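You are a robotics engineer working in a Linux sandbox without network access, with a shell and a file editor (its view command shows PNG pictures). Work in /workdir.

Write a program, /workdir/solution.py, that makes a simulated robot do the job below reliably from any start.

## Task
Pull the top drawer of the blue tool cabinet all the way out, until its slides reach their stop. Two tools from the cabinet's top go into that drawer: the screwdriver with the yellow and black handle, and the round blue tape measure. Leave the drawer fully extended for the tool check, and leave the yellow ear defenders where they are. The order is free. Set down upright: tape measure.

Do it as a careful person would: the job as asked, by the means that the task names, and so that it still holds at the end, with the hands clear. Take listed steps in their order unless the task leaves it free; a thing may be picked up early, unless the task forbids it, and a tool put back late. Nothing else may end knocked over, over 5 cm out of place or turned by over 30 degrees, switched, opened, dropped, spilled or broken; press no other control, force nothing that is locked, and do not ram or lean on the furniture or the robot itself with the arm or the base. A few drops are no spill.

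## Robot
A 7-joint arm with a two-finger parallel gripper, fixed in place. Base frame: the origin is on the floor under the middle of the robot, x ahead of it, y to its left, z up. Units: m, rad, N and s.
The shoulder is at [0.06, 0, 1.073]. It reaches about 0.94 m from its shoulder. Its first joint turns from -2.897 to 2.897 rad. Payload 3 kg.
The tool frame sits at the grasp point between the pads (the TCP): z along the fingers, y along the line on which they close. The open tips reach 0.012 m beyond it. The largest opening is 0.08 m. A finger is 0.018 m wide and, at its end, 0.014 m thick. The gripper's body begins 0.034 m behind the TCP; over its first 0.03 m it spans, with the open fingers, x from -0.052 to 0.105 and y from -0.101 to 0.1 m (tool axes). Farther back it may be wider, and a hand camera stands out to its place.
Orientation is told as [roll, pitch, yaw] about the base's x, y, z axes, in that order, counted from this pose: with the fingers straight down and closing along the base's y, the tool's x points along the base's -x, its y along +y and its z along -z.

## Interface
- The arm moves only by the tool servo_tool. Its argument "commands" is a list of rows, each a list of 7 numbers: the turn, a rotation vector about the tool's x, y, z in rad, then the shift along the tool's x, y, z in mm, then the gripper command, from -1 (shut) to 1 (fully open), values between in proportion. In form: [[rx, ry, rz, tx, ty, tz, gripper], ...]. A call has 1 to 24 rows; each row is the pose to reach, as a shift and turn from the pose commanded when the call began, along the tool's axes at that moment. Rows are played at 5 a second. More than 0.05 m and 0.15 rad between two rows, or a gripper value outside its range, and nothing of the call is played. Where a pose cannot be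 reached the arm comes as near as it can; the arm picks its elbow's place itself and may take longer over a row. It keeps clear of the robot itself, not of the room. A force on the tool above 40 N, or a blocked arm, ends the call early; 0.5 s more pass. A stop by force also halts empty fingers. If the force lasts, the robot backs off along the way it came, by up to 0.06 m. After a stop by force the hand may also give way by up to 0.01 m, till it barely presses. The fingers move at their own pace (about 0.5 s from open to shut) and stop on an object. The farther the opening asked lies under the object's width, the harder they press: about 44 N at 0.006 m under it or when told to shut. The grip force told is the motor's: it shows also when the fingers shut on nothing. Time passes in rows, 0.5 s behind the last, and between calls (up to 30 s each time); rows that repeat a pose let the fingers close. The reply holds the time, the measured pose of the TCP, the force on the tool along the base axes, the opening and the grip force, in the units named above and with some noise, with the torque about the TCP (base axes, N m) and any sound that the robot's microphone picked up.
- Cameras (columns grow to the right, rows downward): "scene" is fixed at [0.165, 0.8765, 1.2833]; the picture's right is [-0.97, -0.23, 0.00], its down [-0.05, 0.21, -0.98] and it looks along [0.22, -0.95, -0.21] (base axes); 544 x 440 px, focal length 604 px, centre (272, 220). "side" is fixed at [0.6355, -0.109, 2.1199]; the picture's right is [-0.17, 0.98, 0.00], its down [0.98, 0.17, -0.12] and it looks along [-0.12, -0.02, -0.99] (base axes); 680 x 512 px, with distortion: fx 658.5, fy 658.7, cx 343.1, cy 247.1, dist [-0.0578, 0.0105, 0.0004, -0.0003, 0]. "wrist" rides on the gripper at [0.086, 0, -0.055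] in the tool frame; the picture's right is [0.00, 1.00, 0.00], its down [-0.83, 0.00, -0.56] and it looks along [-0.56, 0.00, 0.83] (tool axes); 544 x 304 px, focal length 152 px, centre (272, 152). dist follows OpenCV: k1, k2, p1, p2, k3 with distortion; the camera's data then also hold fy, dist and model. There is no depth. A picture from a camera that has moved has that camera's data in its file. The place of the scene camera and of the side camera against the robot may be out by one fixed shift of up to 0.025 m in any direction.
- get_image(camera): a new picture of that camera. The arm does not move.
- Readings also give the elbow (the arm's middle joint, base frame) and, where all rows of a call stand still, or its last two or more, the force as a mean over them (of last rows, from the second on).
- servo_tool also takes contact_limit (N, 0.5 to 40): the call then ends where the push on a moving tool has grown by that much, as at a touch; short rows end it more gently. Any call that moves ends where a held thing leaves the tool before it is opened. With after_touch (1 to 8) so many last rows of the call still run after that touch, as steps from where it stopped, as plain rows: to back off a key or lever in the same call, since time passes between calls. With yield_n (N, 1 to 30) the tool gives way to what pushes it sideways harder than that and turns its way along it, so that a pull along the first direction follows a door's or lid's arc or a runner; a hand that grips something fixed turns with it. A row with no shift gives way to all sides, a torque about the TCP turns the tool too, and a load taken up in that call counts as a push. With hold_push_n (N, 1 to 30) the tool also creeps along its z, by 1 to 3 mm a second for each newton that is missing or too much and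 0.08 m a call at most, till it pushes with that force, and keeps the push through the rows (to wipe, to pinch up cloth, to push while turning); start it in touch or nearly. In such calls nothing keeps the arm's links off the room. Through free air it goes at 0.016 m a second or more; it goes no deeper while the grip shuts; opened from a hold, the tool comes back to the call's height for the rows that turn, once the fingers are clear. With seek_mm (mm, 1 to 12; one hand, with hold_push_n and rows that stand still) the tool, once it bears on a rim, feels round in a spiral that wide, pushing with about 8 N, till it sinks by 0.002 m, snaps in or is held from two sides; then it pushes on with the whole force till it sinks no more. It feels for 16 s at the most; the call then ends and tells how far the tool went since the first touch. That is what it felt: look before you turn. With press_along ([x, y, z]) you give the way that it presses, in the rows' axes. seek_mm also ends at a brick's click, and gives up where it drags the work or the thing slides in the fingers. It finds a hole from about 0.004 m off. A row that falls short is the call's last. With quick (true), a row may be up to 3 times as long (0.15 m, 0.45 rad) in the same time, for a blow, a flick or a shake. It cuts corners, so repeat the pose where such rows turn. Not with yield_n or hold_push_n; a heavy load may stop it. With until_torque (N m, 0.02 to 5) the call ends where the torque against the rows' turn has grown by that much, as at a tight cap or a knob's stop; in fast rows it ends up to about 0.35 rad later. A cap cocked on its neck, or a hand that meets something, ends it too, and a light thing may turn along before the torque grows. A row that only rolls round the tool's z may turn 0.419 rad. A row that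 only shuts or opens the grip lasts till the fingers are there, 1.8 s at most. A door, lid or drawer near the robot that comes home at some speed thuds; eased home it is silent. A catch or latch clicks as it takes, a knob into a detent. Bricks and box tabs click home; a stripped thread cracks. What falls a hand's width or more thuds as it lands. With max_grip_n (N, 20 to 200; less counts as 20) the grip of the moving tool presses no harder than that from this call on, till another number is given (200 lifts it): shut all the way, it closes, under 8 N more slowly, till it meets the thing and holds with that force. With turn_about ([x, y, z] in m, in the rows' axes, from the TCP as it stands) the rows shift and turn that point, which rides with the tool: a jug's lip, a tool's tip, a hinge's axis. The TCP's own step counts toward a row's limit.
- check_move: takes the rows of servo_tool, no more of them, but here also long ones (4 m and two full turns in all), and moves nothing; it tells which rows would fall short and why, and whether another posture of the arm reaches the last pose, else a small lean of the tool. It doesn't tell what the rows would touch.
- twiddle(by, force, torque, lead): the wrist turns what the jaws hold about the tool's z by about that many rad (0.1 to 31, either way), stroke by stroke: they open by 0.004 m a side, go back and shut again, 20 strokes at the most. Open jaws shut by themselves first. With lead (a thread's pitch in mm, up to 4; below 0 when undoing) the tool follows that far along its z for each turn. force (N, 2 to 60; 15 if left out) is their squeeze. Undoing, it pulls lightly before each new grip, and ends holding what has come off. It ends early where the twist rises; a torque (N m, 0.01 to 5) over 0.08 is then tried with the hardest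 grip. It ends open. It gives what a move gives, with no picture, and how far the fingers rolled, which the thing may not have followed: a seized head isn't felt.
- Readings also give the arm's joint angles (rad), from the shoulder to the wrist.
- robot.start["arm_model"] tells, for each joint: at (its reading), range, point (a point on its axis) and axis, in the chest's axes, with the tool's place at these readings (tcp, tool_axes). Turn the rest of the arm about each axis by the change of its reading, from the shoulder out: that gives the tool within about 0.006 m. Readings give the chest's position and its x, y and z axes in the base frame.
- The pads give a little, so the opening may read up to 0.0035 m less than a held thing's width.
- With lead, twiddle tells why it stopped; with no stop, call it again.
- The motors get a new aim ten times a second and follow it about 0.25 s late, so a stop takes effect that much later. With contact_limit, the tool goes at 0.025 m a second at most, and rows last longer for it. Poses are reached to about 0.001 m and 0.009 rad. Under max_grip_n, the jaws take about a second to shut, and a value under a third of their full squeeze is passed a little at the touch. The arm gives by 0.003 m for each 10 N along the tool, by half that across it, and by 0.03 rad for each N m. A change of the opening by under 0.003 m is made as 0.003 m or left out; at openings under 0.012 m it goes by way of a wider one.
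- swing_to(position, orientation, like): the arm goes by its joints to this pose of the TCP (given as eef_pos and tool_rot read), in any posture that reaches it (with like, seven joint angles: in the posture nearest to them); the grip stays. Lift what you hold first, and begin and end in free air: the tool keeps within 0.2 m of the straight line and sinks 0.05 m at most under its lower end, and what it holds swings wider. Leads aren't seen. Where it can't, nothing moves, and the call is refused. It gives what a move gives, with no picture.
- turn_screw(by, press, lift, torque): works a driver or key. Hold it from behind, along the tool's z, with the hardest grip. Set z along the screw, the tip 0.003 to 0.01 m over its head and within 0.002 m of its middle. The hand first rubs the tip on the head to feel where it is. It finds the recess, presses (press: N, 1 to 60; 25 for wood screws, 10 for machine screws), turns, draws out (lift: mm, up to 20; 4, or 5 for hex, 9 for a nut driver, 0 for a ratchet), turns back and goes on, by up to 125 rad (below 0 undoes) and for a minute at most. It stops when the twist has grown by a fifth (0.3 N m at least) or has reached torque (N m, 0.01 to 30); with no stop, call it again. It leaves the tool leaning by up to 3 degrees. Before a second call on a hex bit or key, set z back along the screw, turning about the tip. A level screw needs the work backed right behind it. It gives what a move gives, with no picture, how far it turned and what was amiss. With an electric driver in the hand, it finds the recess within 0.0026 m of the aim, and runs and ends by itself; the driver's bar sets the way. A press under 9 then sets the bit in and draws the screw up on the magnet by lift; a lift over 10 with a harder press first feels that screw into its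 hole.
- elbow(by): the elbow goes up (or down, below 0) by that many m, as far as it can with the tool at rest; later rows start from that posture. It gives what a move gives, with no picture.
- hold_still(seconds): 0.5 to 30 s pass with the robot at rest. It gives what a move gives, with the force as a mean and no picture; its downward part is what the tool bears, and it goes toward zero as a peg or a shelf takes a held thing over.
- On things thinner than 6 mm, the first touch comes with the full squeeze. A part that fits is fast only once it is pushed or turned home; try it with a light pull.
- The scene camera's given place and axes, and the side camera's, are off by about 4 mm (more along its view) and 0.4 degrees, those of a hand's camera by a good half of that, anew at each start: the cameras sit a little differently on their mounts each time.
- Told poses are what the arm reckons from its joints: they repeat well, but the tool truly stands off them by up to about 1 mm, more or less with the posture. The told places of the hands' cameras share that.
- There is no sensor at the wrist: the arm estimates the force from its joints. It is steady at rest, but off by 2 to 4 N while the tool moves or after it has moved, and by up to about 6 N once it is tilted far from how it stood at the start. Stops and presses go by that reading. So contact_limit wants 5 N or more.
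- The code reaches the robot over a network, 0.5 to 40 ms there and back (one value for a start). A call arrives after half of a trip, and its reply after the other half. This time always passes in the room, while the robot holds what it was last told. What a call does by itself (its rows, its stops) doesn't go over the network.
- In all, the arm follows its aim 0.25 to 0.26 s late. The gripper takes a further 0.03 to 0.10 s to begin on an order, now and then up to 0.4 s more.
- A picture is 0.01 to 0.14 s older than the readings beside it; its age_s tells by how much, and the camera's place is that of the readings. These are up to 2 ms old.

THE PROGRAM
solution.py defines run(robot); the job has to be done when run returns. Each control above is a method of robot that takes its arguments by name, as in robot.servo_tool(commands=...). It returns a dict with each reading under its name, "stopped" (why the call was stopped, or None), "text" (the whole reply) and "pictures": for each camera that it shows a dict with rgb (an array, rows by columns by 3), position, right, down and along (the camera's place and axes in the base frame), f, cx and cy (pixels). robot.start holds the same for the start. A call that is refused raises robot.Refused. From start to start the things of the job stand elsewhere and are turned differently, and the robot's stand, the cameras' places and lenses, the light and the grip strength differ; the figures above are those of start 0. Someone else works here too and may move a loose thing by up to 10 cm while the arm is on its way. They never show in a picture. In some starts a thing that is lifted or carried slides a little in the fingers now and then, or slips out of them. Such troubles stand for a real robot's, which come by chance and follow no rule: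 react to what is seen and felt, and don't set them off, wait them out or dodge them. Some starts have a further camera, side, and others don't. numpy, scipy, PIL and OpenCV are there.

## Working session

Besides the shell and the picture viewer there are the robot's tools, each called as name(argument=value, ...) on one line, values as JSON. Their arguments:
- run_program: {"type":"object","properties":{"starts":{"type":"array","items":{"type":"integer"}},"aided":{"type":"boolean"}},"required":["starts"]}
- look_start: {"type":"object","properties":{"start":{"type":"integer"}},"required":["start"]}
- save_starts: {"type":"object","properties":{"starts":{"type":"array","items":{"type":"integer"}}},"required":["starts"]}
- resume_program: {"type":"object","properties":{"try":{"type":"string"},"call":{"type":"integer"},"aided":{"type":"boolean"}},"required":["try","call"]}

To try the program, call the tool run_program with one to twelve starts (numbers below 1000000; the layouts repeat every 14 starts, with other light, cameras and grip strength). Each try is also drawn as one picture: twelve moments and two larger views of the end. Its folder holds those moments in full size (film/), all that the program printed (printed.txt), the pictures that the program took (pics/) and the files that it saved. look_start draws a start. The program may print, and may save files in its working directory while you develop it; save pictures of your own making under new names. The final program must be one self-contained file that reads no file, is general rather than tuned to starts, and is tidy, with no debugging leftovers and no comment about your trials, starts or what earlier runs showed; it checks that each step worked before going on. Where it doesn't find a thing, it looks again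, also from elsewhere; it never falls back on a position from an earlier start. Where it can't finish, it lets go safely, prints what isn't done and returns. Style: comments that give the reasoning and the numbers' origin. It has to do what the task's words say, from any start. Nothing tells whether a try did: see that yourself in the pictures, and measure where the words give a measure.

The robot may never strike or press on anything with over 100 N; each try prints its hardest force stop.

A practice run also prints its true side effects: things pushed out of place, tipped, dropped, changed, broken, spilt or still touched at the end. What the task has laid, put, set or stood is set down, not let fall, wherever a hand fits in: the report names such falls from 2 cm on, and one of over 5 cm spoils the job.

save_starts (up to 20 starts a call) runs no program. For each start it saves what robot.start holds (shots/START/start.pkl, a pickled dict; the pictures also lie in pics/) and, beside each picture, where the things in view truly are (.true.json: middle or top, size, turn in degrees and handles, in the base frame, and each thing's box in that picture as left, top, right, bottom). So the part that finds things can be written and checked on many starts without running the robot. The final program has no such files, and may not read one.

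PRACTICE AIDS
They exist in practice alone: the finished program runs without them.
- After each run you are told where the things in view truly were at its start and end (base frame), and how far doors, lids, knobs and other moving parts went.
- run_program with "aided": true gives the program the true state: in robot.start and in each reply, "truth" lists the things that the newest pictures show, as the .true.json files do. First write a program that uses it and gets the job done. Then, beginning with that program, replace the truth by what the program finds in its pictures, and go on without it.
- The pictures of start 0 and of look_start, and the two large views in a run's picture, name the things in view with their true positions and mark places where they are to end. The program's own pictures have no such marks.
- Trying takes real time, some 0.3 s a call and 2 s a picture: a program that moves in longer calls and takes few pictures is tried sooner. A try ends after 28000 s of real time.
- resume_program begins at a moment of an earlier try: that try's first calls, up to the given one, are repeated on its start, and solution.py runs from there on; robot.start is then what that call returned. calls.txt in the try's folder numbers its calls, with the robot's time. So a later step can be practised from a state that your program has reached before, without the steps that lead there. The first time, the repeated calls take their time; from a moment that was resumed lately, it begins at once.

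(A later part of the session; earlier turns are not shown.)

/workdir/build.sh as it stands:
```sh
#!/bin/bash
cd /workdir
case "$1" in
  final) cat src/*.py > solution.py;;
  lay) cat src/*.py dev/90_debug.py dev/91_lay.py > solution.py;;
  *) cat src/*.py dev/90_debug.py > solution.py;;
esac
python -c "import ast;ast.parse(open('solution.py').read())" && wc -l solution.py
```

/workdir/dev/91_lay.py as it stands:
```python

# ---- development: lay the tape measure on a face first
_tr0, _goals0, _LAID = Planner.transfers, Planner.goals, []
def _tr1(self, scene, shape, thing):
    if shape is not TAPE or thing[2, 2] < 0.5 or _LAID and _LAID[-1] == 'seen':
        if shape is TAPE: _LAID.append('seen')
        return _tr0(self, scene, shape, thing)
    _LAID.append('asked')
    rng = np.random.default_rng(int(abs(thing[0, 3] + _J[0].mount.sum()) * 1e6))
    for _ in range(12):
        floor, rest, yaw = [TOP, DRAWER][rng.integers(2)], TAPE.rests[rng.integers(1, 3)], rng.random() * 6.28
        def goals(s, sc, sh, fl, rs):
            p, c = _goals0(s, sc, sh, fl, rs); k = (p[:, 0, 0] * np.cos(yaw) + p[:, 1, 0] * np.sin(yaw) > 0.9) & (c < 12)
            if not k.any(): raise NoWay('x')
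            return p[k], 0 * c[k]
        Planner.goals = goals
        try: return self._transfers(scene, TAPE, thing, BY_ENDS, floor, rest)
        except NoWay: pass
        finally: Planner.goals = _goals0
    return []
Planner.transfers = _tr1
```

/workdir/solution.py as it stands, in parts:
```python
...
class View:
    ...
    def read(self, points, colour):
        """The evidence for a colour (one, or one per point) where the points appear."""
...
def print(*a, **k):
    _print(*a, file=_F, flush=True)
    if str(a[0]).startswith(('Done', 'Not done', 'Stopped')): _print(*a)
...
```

```bash
cd /workdir && grep RESULT runs/013_start111/printed.txt | cut -c1-150; ./build.sh final && awk 'length>120{print FILENAME": "FNR}' solution.py; diff final_v3.py solution.py | grep -v '^<' | sed -n 1,60p | cut -c1-125; cat > dev/unused.py <<'EOF'
import ast,collections,re
s=open('solution.py').read(); t=ast.parse(s)
for f in [n for n in ast.walk(t) if isinstance(n,ast.FunctionDef)]:
    st={n.id for n in ast.walk(f) if isinstance(n,ast.Name) and isinstance(n.ctx,ast.Store)}|{a.arg for a in f.args.args}
    ld={n.id for n in ast.walk(f) if isinstance(n,ast.Name) and isinstance(n.ctx,ast.Load)}
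    if st-ld-{'_','self'}: print(f.name,st-ld-{'_','self'})
    if len(re.findall(r'\b'+f.name+r'\b',s))<2: print('unused def',f.name)
for n in t.body:
    if isinstance(n,ast.Assign):
        for x in ast.walk(n.targets[0]):
            if isinstance(x,ast.Name) and len(re.findall(r'\b'+x.id+r'\b',s))<2: print('unused',x.id)
EOF
python dev/unused.py; sed -n '/    def last_look/,$p' solution.py
```

```text
RESULT q [ 1.274 -0.028  0.119  2.543 -0.007  0.625 -0.173] moved -0.0002 ext 0.34879932469451713 [0.142 0.447 0.922] 0.0538
RESULT q [ 0.902 -0.033  0.492  2.546  0.017  0.621 -0.192] moved -0.0002 ext 0.34859932508340596 [0.142 0.446 0.921] 0.0538
RESULT q [ 0.517 -0.044  0.878  2.543  0.054  0.627 -0.22 ] moved -0.0001 ext 0.3484993252778504 [0.141 0.447 0.922] 0.0538
RESULT q [ 0.061 -0.14   1.349  2.541  0.229  0.639 -0.346] moved -0.0002 ext 0.34829912846418626 [0.142 0.446 0.923] 0.0538
RESULT q [-0.293  0.276  1.648  2.525 -0.447  0.684  0.143] moved -0.0003 ext 0.3479991290475195 [0.142 0.447 0.922] 0.0538
RESULT q [ 1.864 -0.033 -0.475  2.541 -0.038  0.63  -0.15 ] moved -0.0001 ext 0.3478991292419639 [0.141 0.447 0.922] 0.0538
1434 solution.py
9a10
> import contextlib
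28a30
> RECESS = 0.049                       # so much of the drawer then stays under the top
37c39
---
> DRAWER = Floor(FLOOR_Z, (-RECESS, -INSIDE_V), (TRAVEL - FRONT_THICK, INSIDE_V))
208,209c210,211
---
>         if (depth > 0.02).any():
>             outline = cv2.convexHull(pixels[depth > 0.02].round().astype(np.int32))
267c269
---
>     what is added to the match of each when they are compared. pivot is its centre of weight.
270,271c272,273
---
>     def __init__(self, name, solid, low, high, spacing, rests, odds=(0,), pivot=0 * X):
>         self.name, self.solid, self.rests, self.odds, self.pivot = name, solid, np.array(rests), odds, pivot
325c327
---
>                     [pose(0.0155 * Z)], pivot=0.044 * X)
693c695,696
---
>         free = (z > heights[..., None] + 0.003) | box(-RECESS, 0, INSIDE_V - 0.004) & (z < WALL_Z)
>         self.field = ndimage.distance_transform_edt(free, self.CELL).astype(np.float32)
714a718,723
>     def crowding(self, shape, start, ends):
>         """The cost of sliding a thing over its floor: no more of it may come up against others than before."""
>         before, half_way, after = (ramp(self.distance(apply(place, shape.coarse.points)), 0.008, 0).sum(-1)
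>                                    for place in (start, between(start, ends, 0.5), ends))
>         return shy(before - np.maximum(half_way, after), -2, 0)
> 
761a771,772
> # When it has rolled half under the cabinet's top, the collar may be all that is left to take.
> BY_COLLAR = BY_HANDLE._replace(width=0.027, opening=0.062, middles=[SCREWDRIVER.pivot], skews=[0, 0.3, -0.3, 0.6, -0.6])
777a789
> NARROW = 0.006      # the jaws' opening for a push: side by side, but not pressing on each other
903a916,922
>     @staticmethod
>     def tightness(scene, shape, thing, poses, swept, arriving):
>         """The cost of poses at a thing: all that the hand sweeps needs room, and it must arrive clear of the thing."""
>         around = np.moveaxis(apply(np.linalg.inv(thing) @ poses, arriving[:, :3]), -1, 0)
>         return (4 * shy(scene.room(apply(poses, swept[:, :3]), swept[:, 3]), 0.0015, 0.015)
>                 + 2 * shy((shape.solid(*around)[0] - arriving[:, 3]).min(-1), 0.001, 0.004))
> 
924,932c943,945
---
>         load = hand(grip.opening, grip.width)
>         costs += self.tightness(scene, shape, thing, poses, load, hand(grip.opening))
>         costs += (skew != 0) * scene.crowding(shape, thing, poses @ np.linalg.inv(holds))
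957a971,1012
>     def pushes(self, scene, shape, thing):
>         """Ways to push a thing towards the front with the finger tips, square to its flank; the best first."""
>         floor, count = FLOOR_Z if thing[2, 3] < MAT_Z else MAT_Z, 400
>         points, normals = apply(thing, shape.fine.points), shape.fine.normals @ thing[:3, :3].T
>         headings = -normals * (1, 1, 0) / np.maximum(length(normals[:, :2]), 0.1)[:, None]
>         flanks = (abs(normals[:, 2]) < 0.4) & (points[:, 2] < floor + 0.028) & (headings @ scene.frame[:3, 0] > 0.15)
>         spots = self.random.choice(cheapest(BARRED * ~flanks, len(flanks)), count)
>         points, headings, ways = points[spots], headings[spots], self.random.uniform(0.03, 0.07, (count, 1))
>         # With the TCP 0.02 m above the floor, the finger tips clear it by 4 mm however they lean.
unused def run
    def last_look(self, shape):
        """From just above a thing, see that nothing was moved meanwhile. Gives the correction to its pose."""
        assumed, view = self.things[shape], self.look()
        found = fit(shape, assumed, [view if assumed[2, 3] > MAT_Z else self.past_top(view)])
        if found.match < FOUND:
            raise Setback(f"the {shape.name} is no longer where it was")
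        self.things[shape] = found.pose
        rest = view.without(apply(found.pose, shape.fine.points))
        if DEFENDERS in self.things and is_gone(DEFENDERS, self.things[DEFENDERS], rest):
            raise Setback("the ear defenders are no longer where they were")
        self.frame = fit_cabinet(self.frame, self.top_views + [view])[0]
        return found.pose @ np.linalg.inv(assumed)

    def approach(self, shape, reserved):
        """Get the open hand above a thing. Gives the plan, and the grasp as a last look corrects it."""
        for _ in range(3):
            scene = self.scene(without=[shape], reserved=reserved)
            plan = self.swing_to_first(self.planner.transfers(scene, shape, self.things[shape]))
            self.arm.set_jaws(plan.grip.opening)
            self.arm.move(plan.path[1])
            grasp, load = self.last_look(shape) @ plan.path[2], hand(plan.grip.opening, plan.grip.width)
            room = self.scene(without=[shape]).room(apply(grasp, load[:, :3]), load[:, 3])
            if gap(grasp, plan.path[2]) < 0.02 and room > 0.001:
                return plan, grasp
        raise Setback(f"the {shape.name} does not stay in one place")

    def check_grip(self, shape, plan):
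        if not self.arm.grips(plan.grip.width):
            raise Setback(f"the {shape.name} is not between the jaws")

    def set_down(self, place):
        """Lower the held thing until it stands. Tells whether that was about where it should.

        It may have slid by a finger's width, so touch takes over 0.03 m before the place.
        """
        if self.arm.tool[2, 3] - place[2, 3] > 0.045:
            self.arm.move(shifted(place, 0.03 * Z))
        return self.arm.feel(shifted(place, -0.025 * Z), expected=0.028) < 0.045

    def put_back(self, grasp, way):
        """Take the held thing back the way it came; failing that, straight down until it rests."""
        arm = self.arm
        try:
            arm.move(shifted(arm.tool, (max(waypoint[2, 3] for waypoint in way) - arm.tool[2, 3]) * Z))
            arm.move(way[0])
            self.set_down(shifted(way[0], (grasp[2, 3] - way[0][2, 3]) * Z))
        except Setback:
            arm.feel(shifted(arm.tool, (FLOOR_Z - arm.tool[2, 3]) * Z))

    def let_go(self, opening):
        """Open the jaws and draw the fingers back; empty jaws open wide only once they are clear."""
        self.arm.set_jaws(0.012 if self.arm.is_empty() else opening)
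        self.arm.move(self.arm.tool @ pose(-STANDOFF * Z))
        self.arm.set_jaws(FULL_OPENING)

    def stow(self, shape, reserved):
        """Take a tool, carry it and set it down. The jaws' opening tells at each stage whether it is still held."""
        arm = self.arm
        plan, grasp = self.approach(shape, reserved)
        lifted, over, place = plan.path[3:]
        arm.move(grasp @ pose(-STANDOFF * Z))
        way = []
        try:
            if arm.feel(grasp) > 0.004:
                raise Setback(f"the fingers met something beside the {shape.name}")
            arm.set_jaws(0)
            self.check_grip(shape, plan)
            self.put_down.discard(shape)
            for waypoint in (shifted(grasp, lifted[:3, 3] - plan.path[2][:3, 3]), over):
                way.append(waypoint)
                arm.move(waypoint)
                self.check_grip(shape, plan)
            standing = self.set_down(place)
            self.check_grip(shape, plan)
            if not standing:
                raise Setback(f"the {shape.name} met something on its way down")
            self.things[shape] = arm.tool @ plan.held
            self.put_down.add(shape)
        except Setback:
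            if way and not arm.is_empty():
                self.put_back(grasp, way)
            raise
        finally:
            self.let_go(plan.grip.opening)

    def push_clear(self, shape):
        """Push a tool that no grasp has room for into the open. The next look tells how far it came."""
        arm, scene = self.arm, self.scene(without=[shape])
        _, above, start, end = self.swing_to_first(self.planner.pushes(scene, shape, self.things[shape])).path
        arm.move(above)
        if gap(self.last_look(shape) @ start, start) > 0.015:
            raise Setback(f"the {shape.name} has moved")
        try:
            arm.set_jaws(NARROW)
            if arm.feel(start) > 0.008:
                raise Setback(f"the fingers met something behind the {shape.name}")
            arm.feel(end)
        finally:
            self.let_go(NARROW)

    # ------------------------------------------------------------ all of it

    def undone(self):
        missing = []
        if not self.drawer_is_out():
            missing.append("the drawer is not out at its stop")
        elif self.stop < TRAVEL - 0.01:
            missing.append(f"something bars the drawer's way {TRAVEL - self.stop:.3f} m before its slides' stop")
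        for shape in (TAPE, SCREWDRIVER):
            if not self.lies_right(shape):
                missing.append(f"the {shape.name} is not {'upright ' * (shape is TAPE)}in the drawer")
            elif shape not in self.put_down:
                missing.append(f"the {shape.name} fell into the drawer and could not be taken up to be set down")
        return missing

    def work(self):
        self.find_cabinet()
        # The tape measure goes first: it is high enough to be in the way of a hand on the screwdriver.
        tries, retakes, turn = {TAPE: 0, SCREWDRIVER: 0}, {TAPE: 0, SCREWDRIVER: 0}, 0.0
        for round_number in range(ROUNDS):
            try:
                self.survey(turn)
                if not self.drawer_is_out():
                    self.pull_drawer()
                    continue
                # A tool that only fell into its place is taken up and set down properly, if that can be done.
                waiting = [shape for shape in tries if not self.lies_right(shape)
                           or shape not in self.put_down and retakes[shape] < 5]
                if not waiting:
                    return
                if any(shape not in self.things for shape in waiting):
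                    turn = (-1) ** round_number * (0.5 + 0.05 * round_number)
                waiting = [shape for shape in waiting if shape in self.things]
                if waiting:
                    shape = min(waiting, key=lambda candidate: tries[candidate] // 3)
                    tries[shape] += 1
                    retakes[shape] += self.lies_right(shape)
                    both = shape is TAPE and SCREWDRIVER in waiting
                    try:
                        self.stow(shape, self.room_for(SCREWDRIVER, TAPE) if both else [])
                    except NoWay:
                        self.push_clear(shape)
            except Setback as setback:
                print(f"Setback: {setback}; looking again.")
        self.survey(0.0)


def run(robot):
    job = Job(robot)
    # However the work ends, the hand is empty by then and is taken up out of the way.
    for step in (job.work, job.rise):
        try:
            step()
        except Setback as setback:
            print(f"Stopped: {setback}.")
    missing = job.undone()
    print("Not done: " + "; ".join(missing) + "." if missing else
          "Done: the drawer is out at its stop, with the screwdriver and the upright tape measure in it.")
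```

```bash
cd /workdir && cp solution.py final_v4.py
```

```text
(no output)
```

run_program(starts=[2050,2051,2052,2053,2054,2055,2056,2057,2058,2059,2060,2061])

```text
start 2050: the program ran to its end; ended at 222 s after 113 calls; force stops 0; side effects: none; picture: runs/037_start2050/film.png
truly, at the start (base frame, m): top tool cabinet drawer middle [0.521, 0.5, 0.872], slid to 0.0 (shut 0.0, open 0.375); flat screwdriver middle [0.641, 0.431, 0.975], turned 24.0 degrees; tape measure middle [0.502, 0.575, 0.993], turned -142.0 degrees
truly, at the end (base frame, m): top tool cabinet drawer middle [0.146, 0.5, 0.872], slid to 0.375 (shut 0.0, open 0.375); flat screwdriver middle [0.271, 0.661, 0.867], turned 46.0 degrees; top tool cabinet drawer inside top [0.236, 0.5, 0.852], turned -90.0 degrees; tape measure middle [0.11, 0.726, 0.886], turned 180.0 degrees; ear defenders middle [0.729, 0.65, 1.001], turned 20.0 degrees
truly, parts that move: top tool cabinet drawer slides from 0 (shut) to 375 (open) mm: 0 at the start, 0 to 375 on the way, 375 at the end; second tool cabinet drawer slides from 0 (shut) to 375 (open) mm: 0 at the start, 0 to 0 on the way, 0 at the end; third tool cabinet drawer slides from 0 (shut) to 375 (open) mm: 0 at the start, 0 to 0 on the way, 0 at the end; fourth tool cabinet drawer slides from 0 (shut) to 375 (open) mm: 0 at the start, 0 to 0 on the way, 0 at the end
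Done: the drawer is out at its stop, with the screwdriver and the upright tape measure in it.

start 2051: the program ran to its end; ended at 531 s after 271 calls; force stops 0; side effects: none; picture: runs/037_start2051/film.png
truly, at the start (base frame, m): top tool cabinet drawer middle [0.671, 0.35, 0.872], slid to 0.0 (shut 0.0, open 0.375); flat screwdriver middle [0.85, 0.174, 0.975], turned -2.0 degrees; tape measure middle [0.699, 0.269, 0.993], turned 101.0 degrees
truly, at the end (base frame, m): top tool cabinet drawer middle [0.296, 0.35, 0.872], slid to 0.375 (shut 0.0, open 0.375); flat screwdriver middle [0.393, 0.481, 0.867], turned 0.0 degrees; top tool cabinet drawer inside top [0.386, 0.35, 0.852], turned -90.0 degrees; tape measure middle [0.487, 0.394, 0.886], turned 0.0 degrees; ear defenders middle [0.801, 0.5, 1.001], turned 20.0 degrees
truly, parts that move: top tool cabinet drawer slides from 0 (shut) to 375 (open) mm: 0 at the start, 0 to 375 on the way, 375 at the end; second tool cabinet drawer slides from 0 (shut) to 375 (open) mm: 0 at the start, 0 to 0 on the way, 0 at the end; third tool cabinet drawer slides from 0 (shut) to 375 (open) mm: 0 at the start, 0 to 0 on the way, 0 at the end; fourth tool cabinet drawer slides from 0 (shut) to 375 (open) mm: 0 at the start, 0 to 0 on the way, 0 at the end
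Setback: the arm did not get where it was sent (stopped in row 3: the held thing left the tool; the commanded pose is now the measured one); looking again.
Setback: the arm did not get where it was sent (stopped in row 7: the held thing left the tool; the commanded pose is now the measured one); looking again.
Setback: the arm did not get where it was sent (stopped in row 5: the held thing left the tool; the commanded pose is now the measured one); looking again.
Setback: the arm did not get where it was sent (stopped in row 15: the held thing left the tool; the commanded pose is now the measured one); looking again.
Setback: the arm did not get where it was sent (stopped in row 3: the held thing left the tool; the commanded pose is now the measured one); looking again.
Setback: the arm did not get where it was sent (stopped in row 3: the held thing left the tool; the commanded pose is now the measured one); looking again.
Done: the drawer is out at its stop, with the screwdriver and the upright tape measure in it.

start 2052: the program ran to its end; ended at 271 s after 137 calls; force stops 0; side effects: none; picture: runs/037_start2052/film.png
truly, at the start (base frame, m): top tool cabinet drawer middle [0.671, 0.35, 0.872], slid to 0.0 (shut 0.0, open 0.375); flat screwdriver middle [0.574, 0.16, 0.975], turned 90.0 degrees; tape measure middle [0.681, 0.178, 0.993], turned -147.0 degrees
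truly, at the end (base frame, m): top tool cabinet drawer middle [0.296, 0.35, 0.872], slid to 0.375 (shut 0.0, open 0.375); flat screwdriver middle [0.353, 0.5, 0.867], turned -179.0 degrees; top tool cabinet drawer inside top [0.386, 0.35, 0.852], turned -90.0 degrees; tape measure middle [0.277, 0.412, 0.886], turned 0.0 degrees; ear defenders middle [0.724, 0.5, 1.001], turned 20.0 degrees
truly, parts that move: top tool cabinet drawer slides from 0 (shut) to 375 (open) mm: 0 at the start, 0 to 375 on the way, 375 at the end; second tool cabinet drawer slides from 0 (shut) to 375 (open) mm: 0 at the start, 0 to 0 on the way, 0 at the end; third tool cabinet drawer slides from 0 (shut) to 375 (open) mm: 0 at the start, 0 to 0 on the way, 0 at the end; fourth tool cabinet drawer slides from 0 (shut) to 375 (open) mm: 0 at the start, 0 to 0 on the way, 0 at the end
Setback: the screwdriver is not between the jaws; looking again.
Done: the drawer is out at its stop, with the screwdriver and the upright tape measure in it.

start 2053: the program ran to its end; ended at 229 s after 115 calls; force stops 0; side effects: none; picture: runs/037_start2053/film.png
truly, at the start (base frame, m): top tool cabinet drawer middle [0.671, 0.4, 0.872], slid to 0.0 (shut 0.0, open 0.375); flat screwdriver middle [0.65, 0.334, 0.975], turned 78.0 degrees; tape measure middle [0.851, 0.098, 0.993], turned 164.0 degrees
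truly, at the end (base frame, m): top tool cabinet drawer middle [0.296, 0.4, 0.872], slid to 0.375 (shut 0.0, open 0.375); flat screwdriver middle [0.336, 0.563, 0.867], turned 166.0 degrees; top tool cabinet drawer inside top [0.386, 0.4, 0.852], turned -90.0 degrees; tape measure middle [0.412, 0.143, 0.886], turned 90.0 degrees
truly, parts that move: top tool cabinet drawer slides from 0 (shut) to 375 (open) mm: 0 at the start, 0 to 375 on the way, 375 at the end; second tool cabinet drawer slides from 0 (shut) to 375 (open) mm: 0 at the start, 0 to 0 on the way, 0 at the end; third tool cabinet drawer slides from 0 (shut) to 375 (open) mm: 0 at the start, 0 to 0 on the way, 0 at the end; fourth tool cabinet drawer slides from 0 (shut) to 375 (open) mm: 0 at the start, 0 to 0 on the way, 0 at the end
Done: the drawer is out at its stop, with the screwdriver and the upright tape measure in it.

start 2054: the program ran to its end; ended at 461 s after 234 calls; force stops 0; side effects: none; picture: runs/037_start2054/film.png
truly, at the start (base frame, m): top tool cabinet drawer middle [0.671, 0.35, 0.872], slid to 0.0 (shut 0.0, open 0.375); flat screwdriver middle [0.697, 0.315, 0.975], turned 15.0 degrees; tape measure middle [0.871, 0.214, 0.993], turned 126.0 degrees
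truly, at the end (base frame, m): top tool cabinet drawer middle [0.296, 0.35, 0.872], slid to 0.375 (shut 0.0, open 0.375); flat screwdriver middle [0.438, 0.457, 0.867], turned -16.0 degrees; top tool cabinet drawer inside top [0.386, 0.35, 0.852], turned -90.0 degrees; tape measure middle [0.456, 0.561, 0.886], turned -180.0 degrees; ear defenders middle [0.724, 0.5, 1.001], turned 20.0 degrees
truly, parts that move: top tool cabinet drawer slides from 0 (shut) to 375 (open) mm: 0 at the start, 0 to 375 on the way, 375 at the end; second tool cabinet drawer slides from 0 (shut) to 375 (open) mm: 0 at the start, 0 to 0 on the way, 0 at the end; third tool cabinet drawer slides from 0 (shut) to 375 (open) mm: 0 at the start, 0 to 0 on the way, 0 at the end; fourth tool cabinet drawer slides from 0 (shut) to 375 (open) mm: 0 at the start, 0 to 0 on the way, 0 at the end
Setback: the arm did not get where it was sent (stopped in row 4: the held thing left the tool; the commanded pose is now the measured one); looking again.
Setback: the arm did not get where it was sent (stopped in row 13: the held thing left the tool; the commanded pose is now the measured one); looking again.
Done: the drawer is out at its stop, with the screwdriver and the upright tape measure in it.

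start 2055: the program ran to its end; ended at 216 s after 112 calls; force stops 0; side effects: none; picture: runs/037_start2055/film.png
truly, at the start (base frame, m): top tool cabinet drawer middle [0.722, 0.126, 0.872], slid to 0.0 (shut 0.0, open 0.375); flat screwdriver middle [0.671, 0.142, 0.975], turned -148.0 degrees; tape measure middle [0.745, -0.183, 0.993], turned 93.0 degrees
truly, at the end (base frame, m): top tool cabinet drawer middle [0.457, 0.392, 0.872], slid to 0.375 (shut 0.0, open 0.375); flat screwdriver middle [0.65, 0.426, 0.867], turned -46.0 degrees; top tool cabinet drawer inside top [0.52, 0.328, 0.852], turned -135.0 degrees; tape measure middle [0.62, 0.266, 0.886], turned 135.0 degrees; ear defenders middle [0.924, 0.136, 1.001], turned -25.0 degrees
truly, parts that move: top tool cabinet drawer slides from 0 (shut) to 375 (open) mm: 0 at the start, 0 to 375 on the way, 375 at the end; second tool cabinet drawer slides from 0 (shut) to 375 (open) mm: 0 at the start, 0 to 0 on the way, 0 at the end; third tool cabinet drawer slides from 0 (shut) to 375 (open) mm: 0 at the start, 0 to 0 on the way, 0 at the end; fourth tool cabinet drawer slides from 0 (shut) to 375 (open) mm: 0 at the start, 0 to 0 on the way, 0 at the end
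Done: the drawer is out at its stop, with the screwdriver and the upright tape measure in it.

start 2056: the program ran to its end; ended at 280 s after 140 calls; force stops 0; side effects: none; picture: runs/037_start2056/film.png
truly, at the start (base frame, m): top tool cabinet drawer middle [0.35, -0.621, 0.872], slid to 0.0 (shut 0.0, open 0.375); flat screwdriver middle [0.182, -0.661, 0.975], turned 65.0 degrees; tape measure middle [0.197, -0.837, 0.993], turned 4.0 degrees
truly, at the end (base frame, m): top tool cabinet drawer middle [0.35, -0.246, 0.872], slid to 0.375 (shut 0.0, open 0.375); flat screwdriver middle [0.518, -0.33, 0.859], turned 89.0 degrees; top tool cabinet drawer inside top [0.35, -0.336, 0.852], turned 180.0 degrees; tape measure middle [0.396, -0.436, 0.886], turned -90.0 degrees; cross screwdriver middle [0.25, -0.396, 0.867], turned 0.0 degrees
truly, parts that move: top tool cabinet drawer slides from 0 (shut) to 375 (open) mm: 0 at the start, 0 to 375 on the way, 375 at the end; second tool cabinet drawer slides from 0 (shut) to 375 (open) mm: 0 at the start, 0 to 0 on the way, 0 at the end; third tool cabinet drawer slides from 0 (shut) to 375 (open) mm: 0 at the start, 0 to 0 on the way, 0 at the end; fourth tool cabinet drawer slides from 0 (shut) to 375 (open) mm: 0 at the start, 0 to 0 on the way, 0 at the end
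Setback: the arm did not get where it was sent (stopped in row 6: the held thing left the tool; the commanded pose is now the measured one); looking again.
Done: the drawer is out at its stop, with the screwdriver and the upright tape measure in it.

start 2057: the program ran to its end; ended at 255 s after 131 calls; force stops 0; side effects: none; picture: runs/037_start2057/film.png
truly, at the start (base frame, m): top tool cabinet drawer middle [0.621, 0.35, 0.872], slid to 0.0 (shut 0.0, open 0.375); flat screwdriver middle [0.75, 0.169, 0.975], turned 174.0 degrees; tape measure middle [0.591, 0.346, 0.993], turned 39.0 degrees
truly, at the end (base frame, m): top tool cabinet drawer middle [0.28, 0.35, 0.872], slid to 0.3417 (shut 0.0, open 0.375); flat screwdriver middle [0.308, 0.438, 0.867], turned -150.0 degrees; top tool cabinet drawer inside top [0.369, 0.35, 0.852], turned -90.0 degrees; tape measure middle [0.254, 0.573, 0.886], turned -165.0 degrees; ear defenders middle [0.868, 0.5, 1.001], turned 20.0 degrees
truly, parts that move: top tool cabinet drawer slides from 0 (shut) to 375 (open) mm: 0 at the start, 0 to 342 on the way, 341.7 at the end; second tool cabinet drawer slides from 0 (shut) to 375 (open) mm: 0 at the start, 0 to 0 on the way, 0 at the end; third tool cabinet drawer slides from 0 (shut) to 375 (open) mm: 0 at the start, 0 to 0 on the way, 0 at the end; fourth tool cabinet drawer slides from 0 (shut) to 375 (open) mm: 0 at the start, 0 to 0 on the way, 0 at the end
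Setback: the drawer sticks before its stop; looking again.
Not done: something bars the drawer's way 0.032 m before its slides' stop.

start 2058: the program ran to its end; ended at 223 s after 113 calls; force stops 0; side effects: none; picture: runs/037_start2058/film.png
truly, at the start (base frame, m): top tool cabinet drawer middle [0.722, -0.227, 0.872], slid to 0.0 (shut 0.0, open 0.375); flat screwdriver middle [0.785, -0.404, 0.975], turned -29.0 degrees; tape measure middle [0.645, -0.444, 0.993], turned 46.0 degrees
truly, at the end (base frame, m): top tool cabinet drawer middle [0.457, 0.038, 0.872], slid to 0.375 (shut 0.0, open 0.375); flat screwdriver middle [0.655, 0.098, 0.867], turned -45.0 degrees; top tool cabinet drawer inside top [0.52, -0.025, 0.852], turned -135.0 degrees; tape measure middle [0.635, -0.031, 0.886], turned 135.0 degrees; ear defenders middle [0.946, -0.239, 1.001], turned -25.0 degrees; cross screwdriver middle [0.492, -0.139, 0.867], turned 45.0 degrees
truly, parts that move: top tool cabinet drawer slides from 0 (shut) to 375 (open) mm: 0 at the start, 0 to 375 on the way, 375 at the end; second tool cabinet drawer slides from 0 (shut) to 375 (open) mm: 0 at the start, 0 to 0 on the way, 0 at the end; third tool cabinet drawer slides from 0 (shut) to 375 (open) mm: 0 at the start, 0 to 0 on the way, 0 at the end; fourth tool cabinet drawer slides from 0 (shut) to 375 (open) mm: 0 at the start, 0 to 0 on the way, 0 at the end
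Done: the drawer is out at its stop, with the screwdriver and the upright tape measure in it.

start 2059: the program ran to its end; ended at 222 s after 113 calls; force stops 0; side effects: none; picture: runs/037_start2059/film.png
truly, at the start (base frame, m): top tool cabinet drawer middle [0.671, 0.4, 0.872], slid to 0.0 (shut 0.0, open 0.375); flat screwdriver middle [0.73, 0.146, 0.975], turned 46.0 degrees; tape measure middle [0.803, 0.297, 0.993], turned 4.0 degrees
truly, at the end (base frame, m): top tool cabinet drawer middle [0.296, 0.4, 0.872], slid to 0.375 (shut 0.0, open 0.375); flat screwdriver middle [0.398, 0.578, 0.867], turned 30.0 degrees; top tool cabinet drawer inside top [0.386, 0.4, 0.852], turned -90.0 degrees; tape measure middle [0.5, 0.428, 0.886], turned 0.0 degrees; ear defenders middle [0.714, 0.55, 1.001], turned 20.0 degrees
truly, parts that move: top tool cabinet drawer slides from 0 (shut) to 375 (open) mm: 0 at the start, 0 to 375 on the way, 375 at the end; second tool cabinet drawer slides from 0 (shut) to 375 (open) mm: 0 at the start, 0 to 0 on the way, 0 at the end; third tool cabinet drawer slides from 0 (shut) to 375 (open) mm: 0 at the start, 0 to 0 on the way, 0 at the end; fourth tool cabinet drawer slides from 0 (shut) to 375 (open) mm: 0 at the start, 0 to 0 on the way, 0 at the end
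Done: the drawer is out at its stop, with the screwdriver and the upright tape measure in it.

start 2060: the program ran to its end; ended at 221 s after 112 calls; force stops 0; side effects: none; picture: runs/037_start2060/film.png
truly, at the start (base frame, m): top tool cabinet drawer middle [0.722, -0.227, 0.872], slid to 0.0 (shut 0.0, open 0.375); flat screwdriver middle [0.704, -0.467, 0.975], turned 61.0 degrees; tape measure middle [0.678, -0.179, 0.993], turned -28.0 degrees
truly, at the end (base frame, m): top tool cabinet drawer middle [0.457, 0.038, 0.872], slid to 0.375 (shut 0.0, open 0.375); flat screwdriver middle [0.611, 0.095, 0.867], turned 134.0 degrees; top tool cabinet drawer inside top [0.52, -0.025, 0.852], turned -135.0 degrees; tape measure middle [0.484, 0.097, 0.886], turned -15.0 degrees; ear defenders middle [0.929, -0.16, 1.001], turned -25.0 degrees; cross screwdriver middle [0.492, -0.139, 0.867], turned 45.0 degrees
truly, parts that move: top tool cabinet drawer slides from 0 (shut) to 375 (open) mm: 0 at the start, 0 to 375 on the way, 375 at the end; second tool cabinet drawer slides from 0 (shut) to 375 (open) mm: 0 at the start, 0 to 0 on the way, 0 at the end; third tool cabinet drawer slides from 0 (shut) to 375 (open) mm: 0 at the start, 0 to 0 on the way, 0 at the end; fourth tool cabinet drawer slides from 0 (shut) to 375 (open) mm: 0 at the start, 0 to 0 on the way, 0 at the end
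Done: the drawer is out at its stop, with the screwdriver and the upright tape measure in it.

start 2061: the program ran to its end; ended at 220 s after 113 calls; force stops 0; side effects: none; picture: runs/037_start2061/film.png
truly, at the start (base frame, m): top tool cabinet drawer middle [0.722, 0.268, 0.872], slid to 0.0 (shut 0.0, open 0.375); flat screwdriver middle [0.822, 0.023, 0.975], turned -133.0 degrees; tape measure middle [0.624, 0.169, 0.993], turned -129.0 degrees
truly, at the end (base frame, m): top tool cabinet drawer middle [0.457, 0.533, 0.872], slid to 0.375 (shut 0.0, open 0.375); flat screwdriver middle [0.609, 0.549, 0.867], turned -45.0 degrees; top tool cabinet drawer inside top [0.52, 0.47, 0.852], turned -135.0 degrees; tape measure middle [0.45, 0.602, 0.886], turned -44.0 degrees; ear defenders middle [1.0, 0.202, 1.001], turned -25.0 degrees
truly, parts that move: top tool cabinet drawer slides from 0 (shut) to 375 (open) mm: 0 at the start, 0 to 375 on the way, 375 at the end; second tool cabinet drawer slides from 0 (shut) to 375 (open) mm: 0 at the start, 0 to 0 on the way, 0 at the end; third tool cabinet drawer slides from 0 (shut) to 375 (open) mm: 0 at the start, 0 to 0 on the way, 0 at the end; fourth tool cabinet drawer slides from 0 (shut) to 375 (open) mm: 0 at the start, 0 to 0 on the way, 0 at the end
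Done: the drawer is out at its stop, with the screwdriver and the upright tape measure in it.
```

```bash
cd /workdir && cmp solution.py final_v4.py && echo same; grep -n -i "pickle\|open(\|truth\|debug\|trial\|start [0-9]" solution.py; awk '{print $4}' runs/037_start2054/calls.txt | cut -c1-2 | tr '\n' ' '
```

```text
same
sw ho ge sw ho ge sw ho ge sw ho ge sw ch se se se se se se se se se sw ho ge sw ho ge sw ch se se se se se se se se se se sw ho ge sw ho ge sw ho ge sw ho ge sw ch se se ho ge se se se se se se se se sw ho ge sw ho ge sw ho ge sw ho ge sw ho ge sw ho ge sw ch se se ho ge se se se se se se se se se sw ho ge sw ho ge sw ho ge sw ho ge sw ho ge sw ho ge sw ch se se ho ge se se se se se se se se se se sw ho ge sw ho ge sw ho ge sw ho ge sw ch se se ho ge se se se se se se se se se se se sw ho ge sw ho ge sw ho ge sw ho ge sw ch se se ho ge se se se se se se se se se se se sw ho ge sw ho ge sw ho ge sw ho ge sw ch se se ho ge se se se se se se se se se se se se sw ho ge sw ho ge sw ho ge sw ho ge 
```

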